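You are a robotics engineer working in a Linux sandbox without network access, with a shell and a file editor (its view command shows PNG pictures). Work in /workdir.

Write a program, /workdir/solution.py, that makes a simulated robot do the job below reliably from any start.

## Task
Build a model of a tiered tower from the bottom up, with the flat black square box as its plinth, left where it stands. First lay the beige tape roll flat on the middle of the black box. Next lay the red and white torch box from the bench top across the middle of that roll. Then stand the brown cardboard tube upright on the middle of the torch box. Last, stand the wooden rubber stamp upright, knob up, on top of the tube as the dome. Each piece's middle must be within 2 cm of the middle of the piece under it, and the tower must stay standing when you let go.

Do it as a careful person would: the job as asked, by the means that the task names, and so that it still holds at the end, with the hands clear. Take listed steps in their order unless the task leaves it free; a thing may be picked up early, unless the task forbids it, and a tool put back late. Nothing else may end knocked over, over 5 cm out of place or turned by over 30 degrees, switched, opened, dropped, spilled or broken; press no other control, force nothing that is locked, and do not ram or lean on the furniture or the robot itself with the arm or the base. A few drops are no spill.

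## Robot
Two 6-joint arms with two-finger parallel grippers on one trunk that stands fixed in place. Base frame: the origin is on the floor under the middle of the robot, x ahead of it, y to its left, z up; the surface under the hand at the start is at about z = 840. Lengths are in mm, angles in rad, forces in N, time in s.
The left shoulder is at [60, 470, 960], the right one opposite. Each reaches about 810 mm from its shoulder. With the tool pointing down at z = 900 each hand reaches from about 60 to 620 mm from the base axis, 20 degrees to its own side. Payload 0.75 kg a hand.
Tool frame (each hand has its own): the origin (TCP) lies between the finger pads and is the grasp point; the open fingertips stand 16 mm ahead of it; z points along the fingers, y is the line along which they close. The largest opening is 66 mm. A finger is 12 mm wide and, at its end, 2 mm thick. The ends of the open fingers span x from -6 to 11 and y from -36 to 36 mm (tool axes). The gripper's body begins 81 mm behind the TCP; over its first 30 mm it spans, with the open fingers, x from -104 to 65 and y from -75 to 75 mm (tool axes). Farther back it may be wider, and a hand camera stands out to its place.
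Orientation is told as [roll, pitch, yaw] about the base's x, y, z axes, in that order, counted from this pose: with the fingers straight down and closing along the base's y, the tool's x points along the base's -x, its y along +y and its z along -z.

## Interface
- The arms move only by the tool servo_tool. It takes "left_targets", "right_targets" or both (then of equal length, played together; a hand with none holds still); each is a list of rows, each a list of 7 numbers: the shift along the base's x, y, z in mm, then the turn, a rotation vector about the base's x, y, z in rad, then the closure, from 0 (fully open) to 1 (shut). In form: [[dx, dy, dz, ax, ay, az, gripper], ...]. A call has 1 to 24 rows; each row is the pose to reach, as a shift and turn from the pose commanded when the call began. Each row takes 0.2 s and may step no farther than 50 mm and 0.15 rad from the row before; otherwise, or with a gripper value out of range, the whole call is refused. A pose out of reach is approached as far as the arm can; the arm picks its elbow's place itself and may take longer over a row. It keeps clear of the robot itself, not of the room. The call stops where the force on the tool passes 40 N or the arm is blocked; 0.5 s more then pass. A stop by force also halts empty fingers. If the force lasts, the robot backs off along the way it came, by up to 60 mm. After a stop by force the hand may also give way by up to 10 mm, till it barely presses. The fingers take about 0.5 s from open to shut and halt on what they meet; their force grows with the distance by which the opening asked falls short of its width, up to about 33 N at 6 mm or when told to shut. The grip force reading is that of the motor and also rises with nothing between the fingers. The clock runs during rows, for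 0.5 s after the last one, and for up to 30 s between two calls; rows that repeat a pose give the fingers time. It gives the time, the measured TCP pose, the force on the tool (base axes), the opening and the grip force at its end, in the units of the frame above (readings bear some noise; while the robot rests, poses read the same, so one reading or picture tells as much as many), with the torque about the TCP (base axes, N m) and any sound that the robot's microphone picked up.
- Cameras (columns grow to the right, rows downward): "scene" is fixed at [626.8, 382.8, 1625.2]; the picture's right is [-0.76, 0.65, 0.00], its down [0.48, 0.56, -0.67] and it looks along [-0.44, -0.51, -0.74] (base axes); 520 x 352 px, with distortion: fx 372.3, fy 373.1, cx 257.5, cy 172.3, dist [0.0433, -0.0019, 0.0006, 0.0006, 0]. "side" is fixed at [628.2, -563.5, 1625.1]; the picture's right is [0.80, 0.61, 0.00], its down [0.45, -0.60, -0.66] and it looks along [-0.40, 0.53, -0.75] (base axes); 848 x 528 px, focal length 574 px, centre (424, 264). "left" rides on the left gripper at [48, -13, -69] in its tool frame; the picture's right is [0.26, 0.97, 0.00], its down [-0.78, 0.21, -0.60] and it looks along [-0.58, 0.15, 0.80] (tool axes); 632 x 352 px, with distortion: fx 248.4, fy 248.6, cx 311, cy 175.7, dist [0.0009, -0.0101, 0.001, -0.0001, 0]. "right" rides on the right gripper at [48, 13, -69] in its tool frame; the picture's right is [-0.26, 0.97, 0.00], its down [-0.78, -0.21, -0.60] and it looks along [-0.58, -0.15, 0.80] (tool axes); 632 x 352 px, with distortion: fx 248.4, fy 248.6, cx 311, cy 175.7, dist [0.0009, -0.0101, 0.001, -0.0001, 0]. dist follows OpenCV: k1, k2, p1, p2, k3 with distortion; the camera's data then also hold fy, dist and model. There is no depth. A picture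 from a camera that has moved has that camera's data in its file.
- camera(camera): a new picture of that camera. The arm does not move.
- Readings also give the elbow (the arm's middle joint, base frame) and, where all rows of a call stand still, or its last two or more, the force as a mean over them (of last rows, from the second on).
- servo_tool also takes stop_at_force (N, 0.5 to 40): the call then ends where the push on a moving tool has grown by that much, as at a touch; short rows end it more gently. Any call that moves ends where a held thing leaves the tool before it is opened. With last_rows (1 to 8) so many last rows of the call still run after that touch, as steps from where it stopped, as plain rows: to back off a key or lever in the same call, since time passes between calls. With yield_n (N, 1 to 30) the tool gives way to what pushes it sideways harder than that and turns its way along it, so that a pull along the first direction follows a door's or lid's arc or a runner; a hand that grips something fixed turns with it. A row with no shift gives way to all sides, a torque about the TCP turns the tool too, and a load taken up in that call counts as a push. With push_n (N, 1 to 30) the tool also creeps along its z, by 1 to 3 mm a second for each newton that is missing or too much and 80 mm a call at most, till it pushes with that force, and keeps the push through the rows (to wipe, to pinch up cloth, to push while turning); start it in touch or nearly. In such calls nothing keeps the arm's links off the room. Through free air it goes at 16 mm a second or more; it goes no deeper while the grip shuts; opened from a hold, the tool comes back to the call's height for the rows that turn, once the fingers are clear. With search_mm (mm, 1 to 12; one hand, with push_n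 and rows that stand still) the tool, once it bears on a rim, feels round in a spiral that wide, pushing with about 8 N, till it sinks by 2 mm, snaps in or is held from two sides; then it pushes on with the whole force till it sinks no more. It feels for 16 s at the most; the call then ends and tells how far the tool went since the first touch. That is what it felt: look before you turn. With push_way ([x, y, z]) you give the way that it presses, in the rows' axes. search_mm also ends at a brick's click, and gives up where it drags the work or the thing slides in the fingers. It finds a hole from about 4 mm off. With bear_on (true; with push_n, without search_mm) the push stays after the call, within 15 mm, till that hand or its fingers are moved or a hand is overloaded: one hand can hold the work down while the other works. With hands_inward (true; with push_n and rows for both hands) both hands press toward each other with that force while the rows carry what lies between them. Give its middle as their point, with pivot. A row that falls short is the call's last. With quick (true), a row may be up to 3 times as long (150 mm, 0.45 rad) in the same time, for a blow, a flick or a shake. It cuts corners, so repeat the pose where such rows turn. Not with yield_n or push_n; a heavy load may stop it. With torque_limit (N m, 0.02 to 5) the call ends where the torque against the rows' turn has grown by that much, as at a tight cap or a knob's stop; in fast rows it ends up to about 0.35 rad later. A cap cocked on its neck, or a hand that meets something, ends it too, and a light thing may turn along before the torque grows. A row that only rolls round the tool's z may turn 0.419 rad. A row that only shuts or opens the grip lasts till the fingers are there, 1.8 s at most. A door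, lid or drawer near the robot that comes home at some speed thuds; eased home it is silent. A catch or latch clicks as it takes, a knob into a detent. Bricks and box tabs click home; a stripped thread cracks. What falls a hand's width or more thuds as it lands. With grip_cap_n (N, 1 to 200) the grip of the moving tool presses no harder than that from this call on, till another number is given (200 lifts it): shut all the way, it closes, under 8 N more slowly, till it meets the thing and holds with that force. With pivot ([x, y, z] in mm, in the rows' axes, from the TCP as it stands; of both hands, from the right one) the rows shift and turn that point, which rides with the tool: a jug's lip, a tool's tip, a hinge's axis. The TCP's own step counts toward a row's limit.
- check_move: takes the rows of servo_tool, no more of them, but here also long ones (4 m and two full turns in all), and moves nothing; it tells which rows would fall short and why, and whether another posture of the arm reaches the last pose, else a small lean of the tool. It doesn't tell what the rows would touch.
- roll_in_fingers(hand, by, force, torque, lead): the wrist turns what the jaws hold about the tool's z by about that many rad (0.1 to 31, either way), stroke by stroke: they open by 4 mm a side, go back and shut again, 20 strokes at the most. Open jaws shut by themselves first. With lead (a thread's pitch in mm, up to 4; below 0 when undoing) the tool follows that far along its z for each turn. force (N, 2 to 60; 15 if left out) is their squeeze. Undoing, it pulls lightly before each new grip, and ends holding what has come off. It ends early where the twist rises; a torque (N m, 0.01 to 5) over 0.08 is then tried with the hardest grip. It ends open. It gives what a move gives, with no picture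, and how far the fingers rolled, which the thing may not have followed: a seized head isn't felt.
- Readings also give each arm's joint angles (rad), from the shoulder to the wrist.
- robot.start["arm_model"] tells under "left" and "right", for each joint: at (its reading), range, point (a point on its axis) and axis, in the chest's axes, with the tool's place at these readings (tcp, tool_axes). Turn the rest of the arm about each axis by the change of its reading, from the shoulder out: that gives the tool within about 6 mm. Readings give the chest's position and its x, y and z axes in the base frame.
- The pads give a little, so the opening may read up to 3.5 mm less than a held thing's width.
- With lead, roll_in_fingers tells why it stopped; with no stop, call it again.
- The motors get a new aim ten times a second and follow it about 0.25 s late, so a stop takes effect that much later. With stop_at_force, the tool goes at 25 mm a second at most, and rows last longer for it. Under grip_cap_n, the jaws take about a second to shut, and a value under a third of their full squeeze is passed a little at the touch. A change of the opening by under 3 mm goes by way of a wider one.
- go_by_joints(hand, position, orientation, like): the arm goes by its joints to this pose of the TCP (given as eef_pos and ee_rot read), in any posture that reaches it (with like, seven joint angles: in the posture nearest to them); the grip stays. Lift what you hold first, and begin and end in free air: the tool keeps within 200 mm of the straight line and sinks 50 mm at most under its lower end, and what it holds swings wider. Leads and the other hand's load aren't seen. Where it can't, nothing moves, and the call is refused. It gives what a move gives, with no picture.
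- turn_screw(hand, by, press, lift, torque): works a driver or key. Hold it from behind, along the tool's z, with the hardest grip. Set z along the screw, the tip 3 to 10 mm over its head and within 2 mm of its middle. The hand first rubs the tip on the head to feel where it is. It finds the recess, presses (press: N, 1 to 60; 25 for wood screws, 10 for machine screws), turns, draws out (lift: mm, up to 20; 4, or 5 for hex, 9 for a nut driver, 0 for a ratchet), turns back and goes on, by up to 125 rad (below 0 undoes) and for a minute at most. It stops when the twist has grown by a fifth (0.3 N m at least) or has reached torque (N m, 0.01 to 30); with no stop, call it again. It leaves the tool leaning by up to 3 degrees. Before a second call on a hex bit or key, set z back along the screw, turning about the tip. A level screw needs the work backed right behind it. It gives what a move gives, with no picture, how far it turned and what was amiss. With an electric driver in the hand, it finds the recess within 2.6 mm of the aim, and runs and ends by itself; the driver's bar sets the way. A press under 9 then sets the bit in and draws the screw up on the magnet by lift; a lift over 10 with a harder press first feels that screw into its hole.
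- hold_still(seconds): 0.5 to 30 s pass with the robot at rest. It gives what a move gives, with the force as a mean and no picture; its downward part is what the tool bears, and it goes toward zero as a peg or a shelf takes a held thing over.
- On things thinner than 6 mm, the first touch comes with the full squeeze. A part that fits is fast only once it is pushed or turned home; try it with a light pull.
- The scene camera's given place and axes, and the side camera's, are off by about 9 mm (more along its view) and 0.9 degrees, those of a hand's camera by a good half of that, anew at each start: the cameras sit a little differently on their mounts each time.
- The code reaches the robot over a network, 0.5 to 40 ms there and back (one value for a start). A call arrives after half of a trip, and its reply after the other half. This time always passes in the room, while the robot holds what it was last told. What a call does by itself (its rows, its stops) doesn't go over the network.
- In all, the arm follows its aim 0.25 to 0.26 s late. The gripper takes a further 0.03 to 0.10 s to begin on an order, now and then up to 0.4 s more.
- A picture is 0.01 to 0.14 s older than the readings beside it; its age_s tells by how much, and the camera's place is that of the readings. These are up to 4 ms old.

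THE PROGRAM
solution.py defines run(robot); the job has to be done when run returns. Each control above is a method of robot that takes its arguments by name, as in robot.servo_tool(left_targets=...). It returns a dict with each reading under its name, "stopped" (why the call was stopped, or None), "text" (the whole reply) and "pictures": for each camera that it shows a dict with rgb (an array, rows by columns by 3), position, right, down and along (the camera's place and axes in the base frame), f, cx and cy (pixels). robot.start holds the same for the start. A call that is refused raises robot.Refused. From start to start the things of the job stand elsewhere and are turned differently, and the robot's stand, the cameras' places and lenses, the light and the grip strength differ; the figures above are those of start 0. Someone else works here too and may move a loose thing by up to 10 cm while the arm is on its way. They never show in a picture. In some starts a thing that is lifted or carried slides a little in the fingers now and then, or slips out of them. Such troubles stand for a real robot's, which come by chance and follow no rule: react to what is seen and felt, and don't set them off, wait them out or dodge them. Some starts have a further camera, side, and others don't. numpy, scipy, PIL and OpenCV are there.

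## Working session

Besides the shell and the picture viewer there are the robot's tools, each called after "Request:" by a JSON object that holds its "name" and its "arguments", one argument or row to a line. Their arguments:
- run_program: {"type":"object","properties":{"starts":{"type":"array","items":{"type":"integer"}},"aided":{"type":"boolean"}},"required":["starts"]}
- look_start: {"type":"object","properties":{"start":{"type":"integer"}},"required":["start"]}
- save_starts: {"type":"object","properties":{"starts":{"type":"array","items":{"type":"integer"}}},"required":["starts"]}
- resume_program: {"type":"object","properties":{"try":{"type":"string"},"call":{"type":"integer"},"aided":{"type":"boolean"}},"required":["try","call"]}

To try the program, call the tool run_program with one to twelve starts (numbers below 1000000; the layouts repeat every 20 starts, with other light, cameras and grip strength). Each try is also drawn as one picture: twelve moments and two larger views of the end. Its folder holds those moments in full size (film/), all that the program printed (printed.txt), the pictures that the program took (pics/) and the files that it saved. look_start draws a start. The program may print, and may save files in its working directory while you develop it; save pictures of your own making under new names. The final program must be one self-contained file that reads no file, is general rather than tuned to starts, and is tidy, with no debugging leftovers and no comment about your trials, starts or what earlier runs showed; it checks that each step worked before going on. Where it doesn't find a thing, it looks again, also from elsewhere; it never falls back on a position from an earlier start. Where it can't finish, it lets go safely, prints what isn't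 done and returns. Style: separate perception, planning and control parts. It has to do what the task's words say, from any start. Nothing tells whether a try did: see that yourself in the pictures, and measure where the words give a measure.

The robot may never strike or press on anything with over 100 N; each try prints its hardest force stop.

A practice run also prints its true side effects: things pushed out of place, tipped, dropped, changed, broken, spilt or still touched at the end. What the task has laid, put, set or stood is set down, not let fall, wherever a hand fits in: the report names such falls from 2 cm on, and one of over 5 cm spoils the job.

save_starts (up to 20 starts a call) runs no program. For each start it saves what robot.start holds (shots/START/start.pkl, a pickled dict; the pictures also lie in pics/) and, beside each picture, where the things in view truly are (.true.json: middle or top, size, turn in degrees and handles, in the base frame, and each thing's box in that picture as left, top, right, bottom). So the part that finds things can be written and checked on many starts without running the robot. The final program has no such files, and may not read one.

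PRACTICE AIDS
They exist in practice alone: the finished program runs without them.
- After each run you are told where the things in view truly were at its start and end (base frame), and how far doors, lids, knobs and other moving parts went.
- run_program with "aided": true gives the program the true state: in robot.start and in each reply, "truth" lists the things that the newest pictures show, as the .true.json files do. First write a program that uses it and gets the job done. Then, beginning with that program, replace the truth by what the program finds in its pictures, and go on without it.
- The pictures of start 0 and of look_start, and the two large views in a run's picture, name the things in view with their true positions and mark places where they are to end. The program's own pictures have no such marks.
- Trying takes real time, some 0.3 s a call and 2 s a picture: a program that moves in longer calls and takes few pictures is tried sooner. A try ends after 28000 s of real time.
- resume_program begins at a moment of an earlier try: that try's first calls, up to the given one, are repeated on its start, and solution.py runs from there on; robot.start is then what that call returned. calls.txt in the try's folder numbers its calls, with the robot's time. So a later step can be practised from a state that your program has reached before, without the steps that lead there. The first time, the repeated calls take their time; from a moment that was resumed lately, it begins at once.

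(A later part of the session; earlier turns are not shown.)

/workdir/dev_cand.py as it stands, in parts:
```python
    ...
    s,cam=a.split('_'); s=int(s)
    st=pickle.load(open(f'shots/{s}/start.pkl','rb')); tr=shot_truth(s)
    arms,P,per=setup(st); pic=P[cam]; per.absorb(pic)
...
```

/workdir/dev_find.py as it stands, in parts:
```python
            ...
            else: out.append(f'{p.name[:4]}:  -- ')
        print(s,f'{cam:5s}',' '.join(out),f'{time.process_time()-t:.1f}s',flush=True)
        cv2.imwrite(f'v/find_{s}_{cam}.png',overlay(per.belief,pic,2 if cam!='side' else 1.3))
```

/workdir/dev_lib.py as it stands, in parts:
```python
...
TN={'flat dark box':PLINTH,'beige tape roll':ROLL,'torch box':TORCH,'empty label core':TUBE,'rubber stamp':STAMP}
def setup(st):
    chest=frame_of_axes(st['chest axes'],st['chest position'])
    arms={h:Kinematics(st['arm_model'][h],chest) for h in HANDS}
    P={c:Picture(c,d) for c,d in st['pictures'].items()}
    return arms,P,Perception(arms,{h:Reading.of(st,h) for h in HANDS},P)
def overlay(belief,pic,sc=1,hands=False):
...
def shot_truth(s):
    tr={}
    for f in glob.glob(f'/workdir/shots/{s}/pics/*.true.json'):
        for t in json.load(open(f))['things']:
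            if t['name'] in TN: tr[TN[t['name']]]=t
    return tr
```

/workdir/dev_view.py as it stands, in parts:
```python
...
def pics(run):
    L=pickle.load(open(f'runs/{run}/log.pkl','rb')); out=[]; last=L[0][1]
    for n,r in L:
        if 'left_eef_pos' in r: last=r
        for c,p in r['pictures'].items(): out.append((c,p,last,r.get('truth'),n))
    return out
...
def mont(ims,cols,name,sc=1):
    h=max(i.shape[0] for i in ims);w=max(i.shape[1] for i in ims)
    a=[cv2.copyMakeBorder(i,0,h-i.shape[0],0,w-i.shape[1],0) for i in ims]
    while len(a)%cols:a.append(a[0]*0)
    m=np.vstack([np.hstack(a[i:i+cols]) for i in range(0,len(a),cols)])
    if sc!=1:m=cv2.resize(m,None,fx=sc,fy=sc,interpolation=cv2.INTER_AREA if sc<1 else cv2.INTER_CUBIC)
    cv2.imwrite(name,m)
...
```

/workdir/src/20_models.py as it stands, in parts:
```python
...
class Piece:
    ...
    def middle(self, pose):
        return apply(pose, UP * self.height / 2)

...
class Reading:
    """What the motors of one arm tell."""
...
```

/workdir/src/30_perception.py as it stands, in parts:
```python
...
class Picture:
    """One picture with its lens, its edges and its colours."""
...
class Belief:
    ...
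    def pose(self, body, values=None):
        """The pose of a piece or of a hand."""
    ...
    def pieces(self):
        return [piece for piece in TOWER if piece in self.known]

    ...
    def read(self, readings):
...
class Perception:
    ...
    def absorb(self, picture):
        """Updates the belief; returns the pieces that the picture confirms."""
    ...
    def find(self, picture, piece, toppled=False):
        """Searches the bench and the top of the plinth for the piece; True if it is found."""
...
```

```bash
cd /workdir && cat > dev_track.py <<'EOF'
from dev_lib import *
run=sys.argv[1]
P=pics(run); st=P[0][2]
arms,P0,per=setup(st)
def errs(b,truth):
    o=''
    for t in truth or []:
        p=TN.get(t['name'])
        if p in b.known:
            e=p.middle(b.pose(p))-t['centre']; o+=f' {p.name[:4]}({e[0]:.0f},{e[1]:.0f},{e[2]:.0f})'
    return o
order={'scene':0,'side':1,'left':2,'right':3}
P=sorted(P[:len(P0)],key=lambda e:order[e[0]])+P[len(P0):]
ims=[]
for i,(c,d,last,truth,tag) in enumerate(P):
    t=time.process_time()
    per.belief.read({h:Reading.of(last,h) for h in HANDS}); pic=Picture(c,d)
    conf=per.absorb(pic)
    for p in TOWER:
        if p not in per.belief.known and per.find(pic,p): conf.append(p)
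    print(i,c,[p.name[:4] for p in conf],errs(per.belief,truth),f'{time.process_time()-t:.1f}s',flush=True)
    im=overlay(per.belief,pic,1); cv2.putText(im,str(i),(5,20),0,.7,(0,255,255),2)
    if c in HANDS: ims.append(im)
b=per.belief
for h in HANDS: print(h,np.degrees(b.values['offset',h]),np.degrees(b.values['sag',h]),b.values['base',h],b.values['tip',h])
mont(ims[:15],3,f'v/t_{run}_a.png',1);mont(ims[15:],3,f'v/t_{run}_b.png',1)
EOF
export OMP_NUM_THREADS=1; python dev_track.py 003_start0
```

```text
0 scene ['blac', 'tape', 'torc', 'card', 'rubb']  tape(-6,5,0) blac(-7,4,0) torc(-12,1,-0) card(-5,5,-0) rubb(-9,2,-0) 7.1s
1 side ['blac', 'tape', 'torc', 'card', 'rubb']  tape(0,2,0) blac(-0,1,-0) torc(-3,-0,0) card(1,2,-0) rubb(-1,0,-0) 0.5s
2 left ['blac', 'tape', 'card']  tape(-5,-1,0) blac(-5,-1,-0) torc(-7,-2,0) card(-5,-1,-0) rubb(-5,-1,-0) 0.4s
3 right ['blac', 'tape', 'torc', 'rubb']  tape(-3,1,0) blac(-2,2,-0) torc(-3,0,-0) card(-3,1,-0) rubb(-1,1,0) 0.5s
4 left ['blac', 'tape', 'rubb']  tape(-4,1,0) blac(-3,2,-0) torc(-4,0,-0) card(-4,2,-0) rubb(-2,1,0) 0.4s
5 left ['blac', 'tape', 'torc', 'card', 'rubb']  tape(-4,2,0) blac(-4,2,-0) torc(-4,-0,0) card(-4,2,-0) rubb(-2,1,0) 0.5s
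6 left ['blac', 'tape', 'card']  tape(-4,2,0) blac(-4,2,-0) torc(-4,-0,0) card(-4,2,-0) rubb(-2,1,0) 0.4s
7 left ['blac', 'tape', 'rubb']  tape(-6,3,0) blac(-5,3,-0) torc(-5,1,0) card(-5,3,-0) rubb(-3,2,0) 0.4s
8 left ['blac', 'card', 'rubb']  tape(-7,3,0) blac(-6,3,-0) torc(-5,1,0) card(-6,3,-0) rubb(-4,2,0) 0.4s
9 left ['blac', 'torc', 'rubb']  tape(-7,3,0) blac(-6,3,-0) torc(-5,1,-0) card(-6,3,-0) rubb(-4,2,0) 0.4s
10 left ['blac', 'rubb']  tape(-7,3,0) blac(-6,3,-0) torc(-6,1,-0) card(-6,3,-0) rubb(-5,2,0) 0.3s
11 left ['blac', 'card']  tape(-7,3,0) blac(-6,3,-0) torc(-6,1,-0) card(-6,3,-0) rubb(-5,2,0) 0.3s
12 left ['blac', 'card']  tape(-7,3,0) blac(-6,3,-0) torc(-6,1,-0) card(-6,3,-0) rubb(-5,2,0) 0.3s
13 left ['blac', 'tape', 'card']  tape(-7,3,0) blac(-6,3,-0) torc(-6,1,-0) card(-6,3,-0) rubb(-4,2,0) 0.4s
14 left ['blac', 'tape', 'card']  tape(-7,3,0) blac(-6,3,-0) torc(-6,1,-0) card(-6,3,-0) rubb(-4,2,0) 0.4s
15 scene ['blac', 'tape', 'torc', 'card', 'rubb']  tape(-7,3,0) blac(-6,3,-0) torc(-6,1,-0) card(-6,3,-0) rubb(-5,1,0) 0.2s
16 right ['blac', 'tape', 'torc', 'card', 'rubb']  tape(-6,3,0) blac(-6,3,-0) torc(-6,1,-0) card(-6,3,-0) rubb(-5,2,0) 0.7s
17 right ['blac', 'torc', 'rubb']  tape(-6,3,0) blac(-6,3,-0) torc(-6,1,-0) card(-6,3,-0) rubb(-4,2,0) 0.4s
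18 right ['blac', 'tape', 'card', 'rubb']  tape(-6,3,0) blac(-6,3,-0) torc(-5,1,-0) card(-6,3,-0) rubb(-4,2,0) 0.5s
19 right ['blac', 'tape', 'torc', 'card', 'rubb']  tape(-5,4,0) blac(-5,4,-0) torc(-4,2,-0) card(-5,4,-0) rubb(-3,3,0) 0.5s
20 right ['blac', 'tape', 'card', 'rubb']  tape(-5,4,0) blac(-5,4,-0) torc(-4,2,-0) card(-5,4,-0) rubb(-3,3,0) 0.4s
21 right ['blac', 'tape', 'card']  tape(-5,4,0) blac(-4,3,-0) torc(-3,2,-0) card(-5,4,-0) rubb(-2,3,0) 0.4s
22 right ['blac', 'tape', 'card']  tape(-5,4,0) blac(-4,4,-0) torc(-3,2,-0) card(-4,4,-0) rubb(-2,3,0) 0.4s
23 right ['blac', 'rubb']  tape(-4,4,0) blac(-3,4,-0) torc(-2,3,-0) card(-4,5,-0) rubb(-1,4,0) 0.3s
24 right ['blac', 'rubb']  tape(-4,4,0) blac(-3,4,-0) torc(-2,3,-0) card(-4,5,-0) rubb(-1,4,0) 0.3s
25 right ['rubb']  tape(-4,4,0) blac(-3,4,-0) torc(-2,3,-0) card(-4,5,-0) rubb(-1,4,0) 0.3s
26 right ['rubb']  tape(-4,4,0) blac(-3,4,-0) torc(-2,2,-0) card(-4,5,-0) rubb(-2,4,0) 0.2s
27 right ['blac', 'rubb']  tape(-4,4,0) blac(-3,4,-0) torc(-3,2,-0) card(-4,5,-0) rubb(-2,4,0) 0.2s
28 right ['blac', 'rubb']  tape(-4,4,0) blac(-3,4,-0) torc(-3,2,-0) card(-4,5,-0) rubb(-2,4,0) 0.2s
29 scene ['blac', 'tape', 'torc', 'card', 'rubb']  tape(-4,4,0) blac(-3,4,-0) torc(-3,2,-0) card(-4,5,-0) rubb(-2,3,0) 0.2s
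30 side ['blac', 'tape', 'torc', 'card', 'rubb']  tape(-4,4,0) blac(-4,4,-0) torc(-3,2,-0) card(-4,4,-0) rubb(-2,3,0) 0.2s
31 right ['blac', 'rubb']  tape(-4,4,0) blac(-3,4,-0) torc(-3,2,-0) card(-4,4,-0) rubb(-2,3,0) 0.3s
32 right ['blac', 'torc', 'rubb']  tape(-4,4,0) blac(-3,4,-0) torc(-3,2,-0) card(-4,4,-0) rubb(-2,3,0) 0.4s
33 right ['blac', 'tape', 'torc', 'card', 'rubb']  tape(-4,4,0) blac(-3,4,-0) torc(-2,3,-0) card(-3,5,-0) rubb(-2,4,0) 0.5s
left [-0.25 -0.31  0.37 -0.32  2.17 -1.23] [ 0.   -0.02  0.    0.    0.27  0.  ] [3.31 1.29 0.19] [-0.12  0.5   2.35]
right [-0.96 -0.06 -0.45  4.03 -0.15  0.96] [ 0.    0.03 -0.01  0.   -0.1   0.  ] [-2.99 -1.85  0.21] [0.06 1.05 0.9 ]
```

View /workdir/v/t_003_start0_a.png

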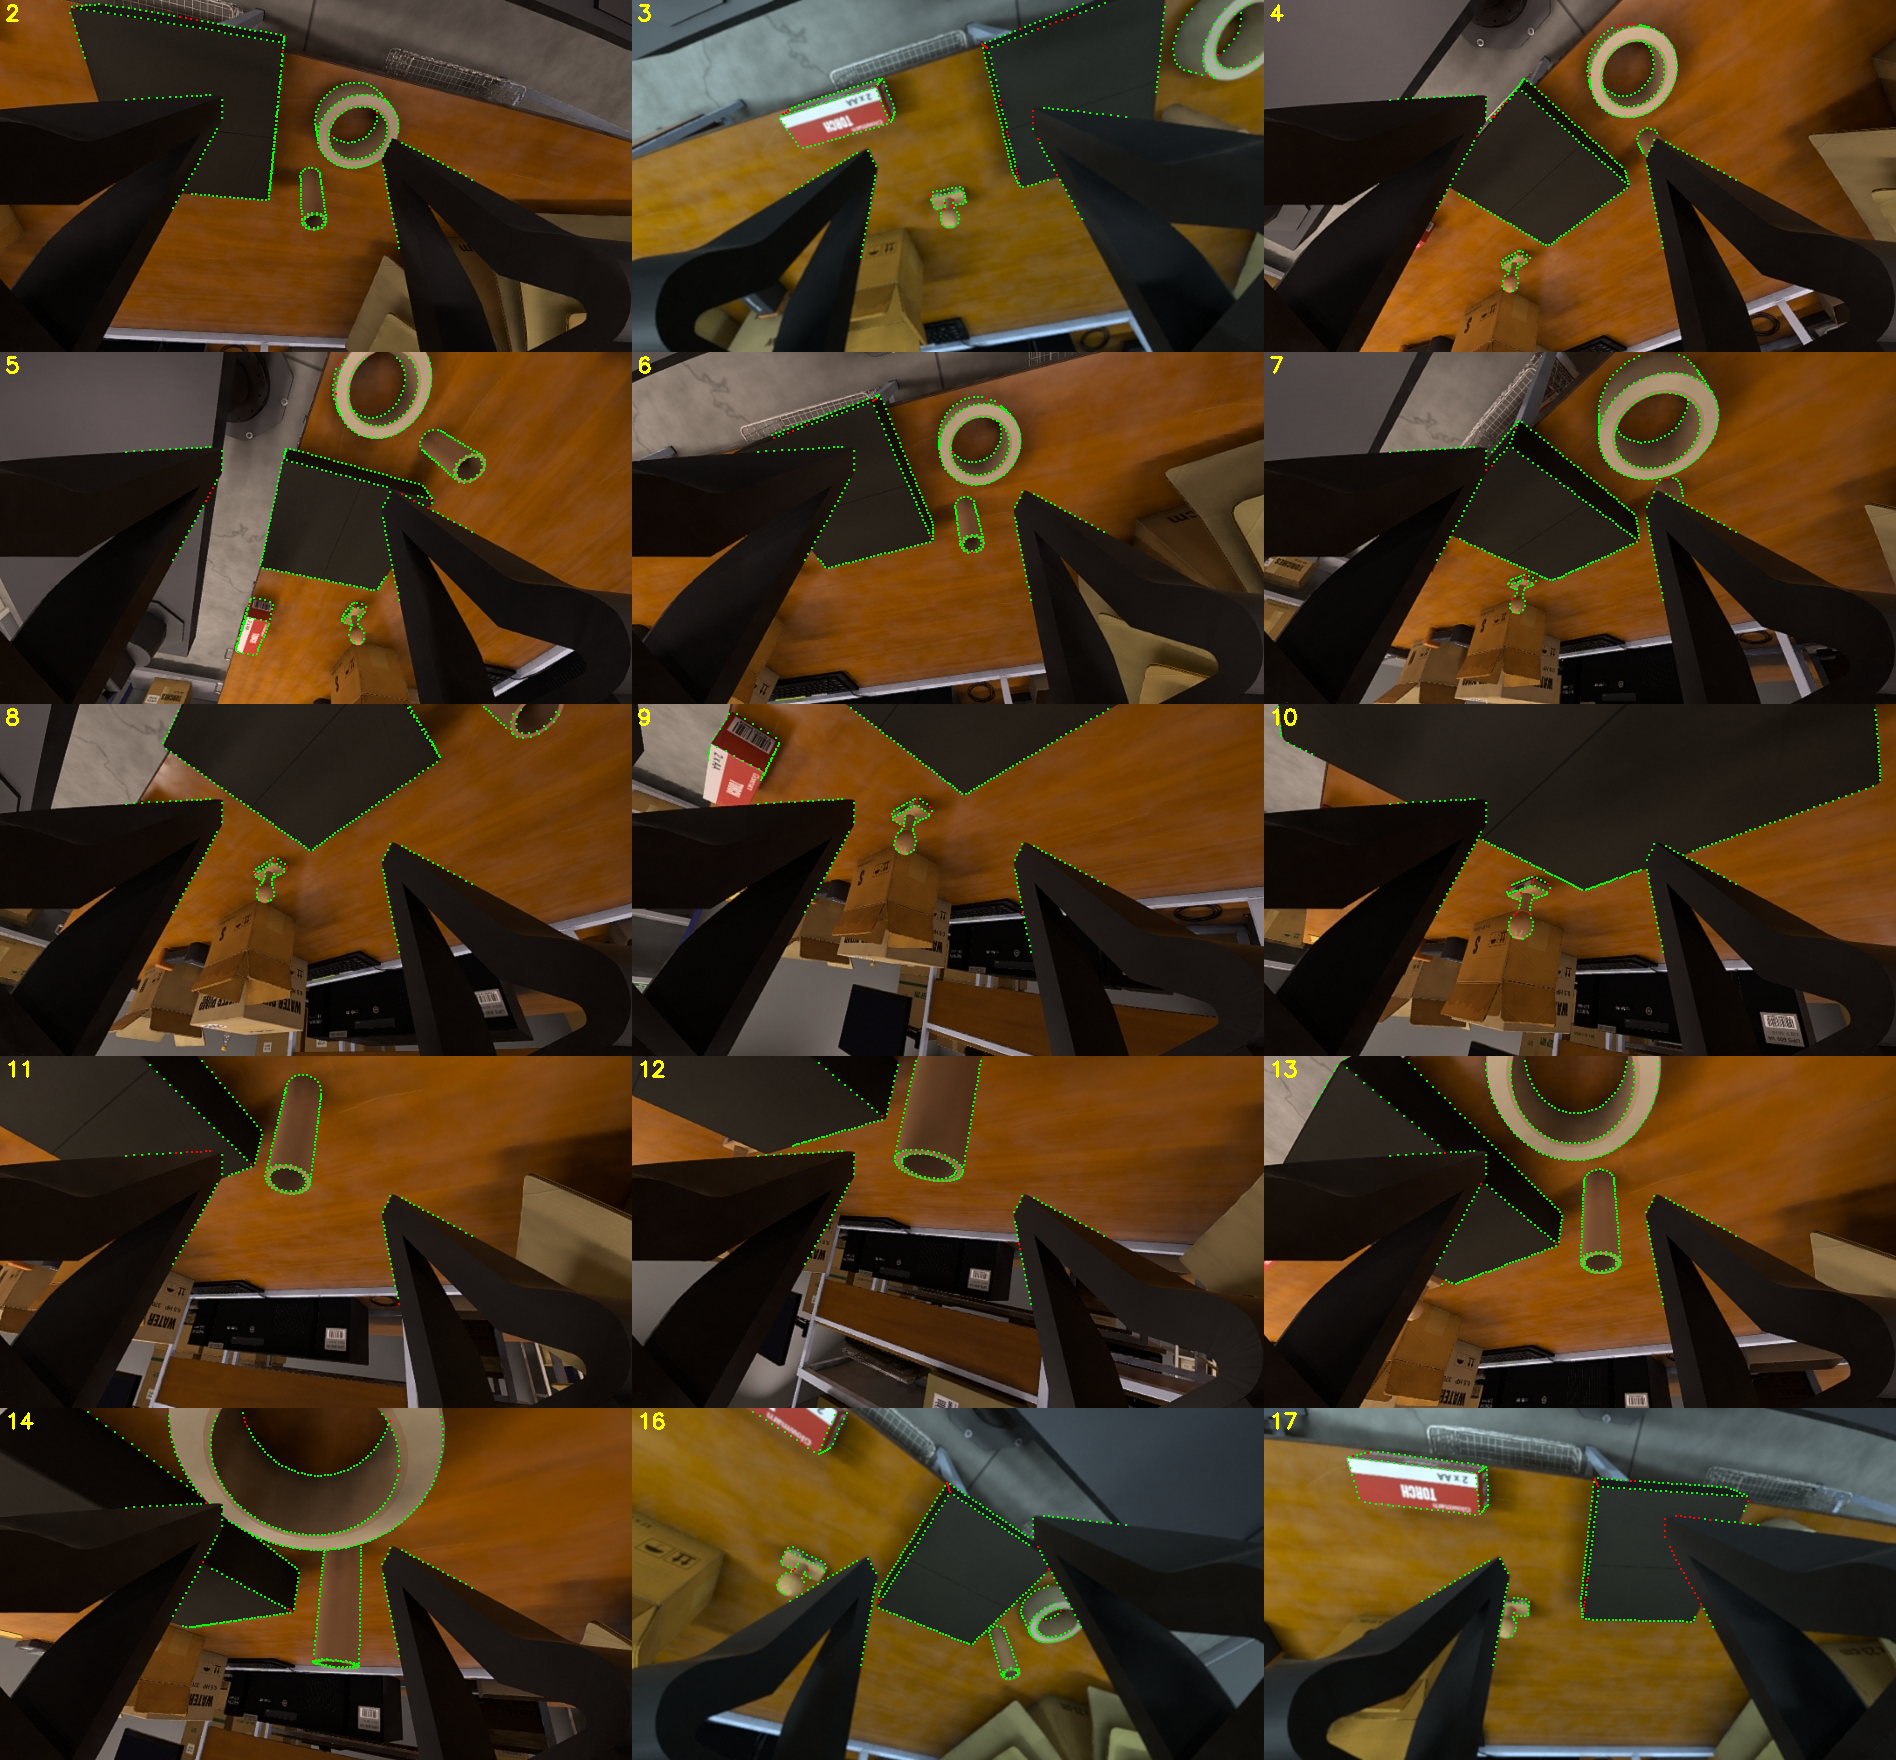

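```bash
cd /workdir && export OMP_NUM_THREADS=1; (python dev_track.py 003_start1 > v/f1.txt & python dev_track.py 003_start5 > v/f2.txt; wait); cut -c1-170 v/f1.txt | awk 'NR<6||NR%4==0||NR>33'; cut -c1-170 v/f2.txt| awk 'NR<6||NR%4==0||NR>33'
```

```text
0 scene ['blac', 'tape', 'torc', 'card', 'rubb']  tape(-7,-3,0) blac(-9,-5,-0) torc(-10,-6,-0) card(-7,-3,-0) rubb(-9,-8,-0) 7.8s
1 side ['blac', 'tape', 'torc', 'card', 'rubb']  tape(-6,1,0) blac(-6,-0,-0) torc(-6,-1,0) card(-6,1,-0) rubb(-6,-2,-0) 0.4s
2 left ['blac', 'tape', 'card']  tape(-4,-4,0) blac(-3,-5,0) torc(-3,-6,0) card(-4,-4,-0) rubb(-3,-7,-0) 0.4s
3 right ['blac', 'tape', 'torc', 'rubb']  tape(-3,-3,0) blac(-1,-4,0) torc(0,-5,-0) card(-2,-2,-0) rubb(1,-5,0) 0.5s
4 left ['blac', 'tape', 'torc', 'card', 'rubb']  tape(-3,-3,0) blac(-1,-4,-0) torc(-0,-5,-0) card(-2,-2,-0) rubb(1,-4,0) 0.5s
7 left ['blac', 'tape', 'torc', 'card', 'rubb']  tape(-2,-2,0) blac(-1,-3,-0) torc(-0,-4,-0) card(-2,-1,-0) rubb(0,-4,0) 0.5s
11 left ['blac', 'card']  tape(-3,-2,0) blac(-2,-2,-0) torc(-1,-3,-0) card(-3,-1,-0) rubb(-0,-3,0) 0.3s
15 scene ['blac', 'tape', 'torc', 'card', 'rubb']  tape(-3,-1,0) blac(-2,-1,-0) torc(-1,-2,-0) card(-2,-0,-0) rubb(-0,-2,0) 0.2s
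19 right ['blac', 'torc', 'card']  tape(-2,1,0) blac(-0,1,-0) torc(0,-0,-0) card(-1,2,0) rubb(1,0,0) 0.4s
23 right ['blac', 'rubb']  tape(-2,2,0) blac(-1,1,-0) torc(-0,1,-0) card(-1,3,0) rubb(1,1,0) 0.5s
27 right ['blac', 'rubb']  tape(-3,2,0) blac(-1,1,-0) torc(-1,0,-0) card(-2,2,0) rubb(-0,1,1) 0.4s
31 right ['blac', 'rubb']  tape(-2,2,0) blac(-1,1,-0) torc(-1,0,-0) card(-2,2,-0) rubb(-0,1,1) 0.5s
33 right ['blac', 'tape', 'torc', 'card', 'rubb']  tape(-3,2,0) blac(-1,1,-0) torc(-1,1,-0) card(-2,3,-0) rubb(-0,1,1) 0.8s
left [-0.71 -0.61 -0.1   2.04  1.06  0.  ] [ 0.    0.01  0.   -0.    0.39  0.  ] [ 0.17  2.22 -1.2 ] [-1.01  0.6   3.07]
right [-0.71 -0.2  -0.1   2.84 -0.11  2.2 ] [ 0.    0.02 -0.01  0.07 -0.02 -0.  ] [-0.51 -2.3   0.89] [ 1.86  3.54 -5.18]
0 scene ['blac', 'tape', 'torc', 'card', 'rubb']  tape(8,1,0) blac(14,1,-0) torc(20,-2,-0) card(9,4,-0) rubb(19,2,-0) 7.6s
1 side ['blac', 'tape', 'torc', 'card', 'rubb']  tape(-1,7,0) blac(0,6,-0) torc(1,4,0) card(0,8,-0) rubb(3,6,-0) 0.5s
2 left ['blac', 'tape', 'torc', 'card']  tape(1,1,0) blac(3,1,-0) torc(4,-1,0) card(2,2,-0) rubb(5,1,-0) 0.5s
3 right ['blac', 'torc', 'rubb']  tape(-2,3,0) blac(-2,2,-0) torc(-2,1,-0) card(-1,3,-0) rubb(-0,1,0) 0.7s
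4 left ['blac', 'tape', 'card', 'rubb']  tape(-1,2,0) blac(-1,1,-0) torc(-2,-0,-0) card(-1,2,-0) rubb(0,0,0) 0.5s
7 left ['blac', 'tape', 'card', 'rubb']  tape(-2,2,0) blac(-1,1,-0) torc(-2,-1,-0) card(-1,2,-0) rubb(0,-0,0) 0.4s
11 left ['blac', 'card']  tape(-2,1,1) blac(-1,0,-0) torc(-1,-2,-0) card(-1,1,-0) rubb(0,-1,0) 0.5s
15 scene ['blac', 'tape', 'torc', 'card', 'rubb']  tape(-2,0,0) blac(-1,-1,-1) torc(-1,-3,-0) card(-2,1,0) rubb(0,-2,0) 0.2s
19 right ['blac', 'torc', 'card', 'rubb']  tape(-4,0,0) blac(-5,-1,-1) torc(-6,-2,-0) card(-4,-0,-0) rubb(-4,-3,0) 0.5s
23 right ['blac', 'rubb']  tape(-5,-0,0) blac(-5,-2,-1) torc(-7,-3,-0) card(-4,-1,-0) rubb(-5,-3,0) 0.4s
27 right ['blac', 'rubb']  tape(-5,-1,0) blac(-6,-2,-1) torc(-7,-3,-0) card(-4,-2,0) rubb(-6,-4,0) 0.4s
31 right ['blac', 'rubb']  tape(-5,-1,0) blac(-5,-2,-1) torc(-7,-3,-0) card(-4,-2,-0) rubb(-5,-4,0) 0.4s
33 right ['blac', 'tape', 'torc', 'card', 'rubb']  tape(-5,-0,0) blac(-6,-2,-1) torc(-7,-3,0) card(-4,-1,-0) rubb(-5,-3,0) 0.8s
left [-0.57 -0.5   0.45  2.56 -0.35  1.12] [-0.    0.02  0.01  0.    0.12 -0.  ] [-2.7   2.51  0.68] [0.09 0.27 1.91]
right [-0.56 -0.53  0.47  0.9   2.32 -2.58] [ 0.    0.03  0.01 -0.06 -0.21  0.  ] [ 3.6  -0.96  0.27] [ 0.16  1.02 -0.18]
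```

```bash
cd /workdir && export OMP_NUM_THREADS=1; cat > dev_start.py <<'EOF'
from dev_lib import *
for s in map(int,sys.argv[1:]):
    st=pickle.load(open(f'shots/{s}/start.pkl','rb')); tr=shot_truth(s)
    arms,P,per=setup(st); line=f'{s}: '
    for cam in ('scene','left','right'):
        pic=P[cam]; conf=per.absorb(pic)
        for p in TOWER:
            if p not in per.belief.known and per.find(pic,p): conf.append(p)
        line+=cam+':'+''.join(p.name[:2]+' ' for p in conf)+'| '
    b=per.belief
    line+=' '.join(f'{p.name[:2]}:{norm(p.middle(b.pose(p))[:2]-np.array(tr[p]["centre"][:2])):.0f}' for p in b.pieces() if p in tr)
    print(line,'tips',b.values['tip','left'].round(1),b.values['tip','right'].round(1),flush=True)
EOF
(python dev_start.py 0 1 2 3 4 5 6 7 8 9 > v/f1.txt 2>&1 &  python dev_start.py 10 11 12 13 14 15 16 17 18 19 > v/f2.txt 2>&1; wait); cat v/f1.txt v/f2.txt
python - <<'EOF'
import json,glob
seen={}
for f in glob.glob('/workdir/shots/0/pics/*.true.json'):
    for t in json.load(open(f))['things']: seen[t['name']+str([round(c,-1) for c in t.get('centre',[0])])]=t
for t in seen.values(): print(t['name'],t.get('centre'),t.get('size'),t.get('yaw'))
EOF
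```

```text
0: scene:bl ta to ca ru | left:bl ta ca | right:bl ta to ru | bl:4 ta:5 to:2 ca:5 ru:3 tips [-0.4  0.3 -0.3] [ 0.3 -0.2  0.5]
1: scene:bl ta to ca ru | left:bl ta ca | right:bl ta to ru | bl:5 ta:6 to:6 ca:4 ru:6 tips [-0.1  0.3  0.2] [ 0.1 -0.2 -0.6]
2: scene:bl ta to ca ru | left:bl ta ca | right:bl ta to ru | bl:6 ta:9 to:3 ca:11 ru:4 tips [ 0.1 -0.7 -0.2] [-0.2  0.5 -0.6]
3: scene:bl ta to ca ru | left:bl ta ca | right:bl ta to ru | bl:2 ta:3 to:1 ca:3 ru:1 tips [ 0.2 -1.1 -0.7] [ 0.1  1.1 -1.5]
4: scene:bl ta to ca ru | left:bl ta ca | right:bl to ru | bl:4 ta:5 to:3 ca:4 ru:3 tips [-0.   0.3  0.1] [-0.3 -0.6  0.3]
5: scene:bl ta to ca ru | left:bl ta to ca | right:bl to ru | bl:2 ta:3 to:2 ca:4 ru:1 tips [0.5 0.6 1.3] [-0.6 -0.4 -0.7]
6: scene:bl ta to ca ru | left:bl ta ca | right:bl to ru | bl:2 ta:3 to:6 ca:4 ru:6 tips [-0.2  0.1 -0. ] [ 0.1 -0.1  0.1]
7: scene:bl ta to ca ru | left:bl ta ca ru | right:bl ta to ru | bl:4 ta:5 to:5 ca:6 ru:4 tips [ 0.3 -0.3  0.1] [-0.2  0.5 -0.7]
8: scene:bl ta to ca ru | left:bl ta ca | right:bl ta to ru | bl:8 ta:11 to:4 ca:12 ru:8 tips [ 0.4 -0.5  0.5] [-0.1  0.4 -0.4]
9: scene:bl ta to ca ru | left:bl ta ca ru | right:bl ta to ru | bl:2 ta:3 to:4 ca:4 ru:3 tips [ 0.  -0.8 -0.8] [ 0.1  0.9 -1.4]
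10: scene:bl ta to ca | left:bl ta ca | right:bl ta to ru | bl:5 ta:7 to:6 ca:4 ru:4 tips [ 0.  -0.2 -0.1] [-0.4 -0.2 -1.2]
11: scene:bl ta to ca ru | left:bl ta ca | right:ru | bl:5 ta:5 to:5 ca:4 ru:4 tips [0.1 0.1 0.5] [-0.1 -0.1 -0.2]
12: scene:bl ta to ca ru | left:bl ta ca | right:bl ta to ru | bl:1 ta:5 to:3 ca:4 ru:4 tips [-0.5  0.6  0.4] [ 0.4 -0.7  1.8]
13: scene:bl ta to ca ru | left:bl ca | right:bl to ru | bl:5 ta:6 to:4 ca:5 ru:5 tips [ 0.2 -0.1  0. ] [0.1 0.2 0. ]
14: scene:bl ta to ca ru | left:bl ta ca | right:bl to ru | bl:2 ta:8 to:7 ca:5 ru:6 tips [ 0.  -0.5 -0.6] [ 0.   0.7 -1.8]
15: scene:bl ta to ca ru | left:bl ta ca | right:bl ta to ru | bl:7 ta:10 to:4 ca:10 ru:4 tips [-0.1  0.1 -0.5] [ 0.4 -0.1  0.2]
16: scene:bl ta to ca | left:bl ta ca | right:bl to ru | bl:4 ta:8 to:3 ca:10 ru:4 tips [0.3 0.2 1. ] [-0.4  0.2 -1.1]
17: scene:bl ta to ca ru | left:bl ta ca | right:bl ta to ru | bl:6 ta:7 to:8 ca:4 ru:10 tips [-0.8 -0.1 -0.3] [1.  0.  2.1]
18: scene:bl ta to ca ru | left:bl ta ca | right:bl to ru | bl:0 ta:1 to:1 ca:2 ru:2 tips [0.6 0.1 1.5] [-0.6 -0.3 -0.4]
19: scene:bl ta to ca ru | left:bl to ca | right:bl to ru | bl:6 ta:6 to:7 ca:7 ru:4 tips [ 0.6 -0.3 -0.3] [-0.1  0.2  0.3]
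beige tape roll [367.0, 180.0, 864.0] [106.0, 103.0, 48.0] -3.0
flat dark box [399.0, -25.0, 865.0] [200.0, 220.0, 50.0] 94.0
torch box [326.0, -346.0, 865.0] [140.0, 50.0, 50.0] -90.0
empty label core [477.0, 145.0, 892.0] [33.0, 33.0, 104.0] -112.0
rubber stamp [531.0, -242.0, 879.0] [62.0, 32.0, 78.0] -90.0
small carton front flap [577.0, -435.0, 995.0] None None
small carton left flap [645.0, -343.0, 990.0] None None
```

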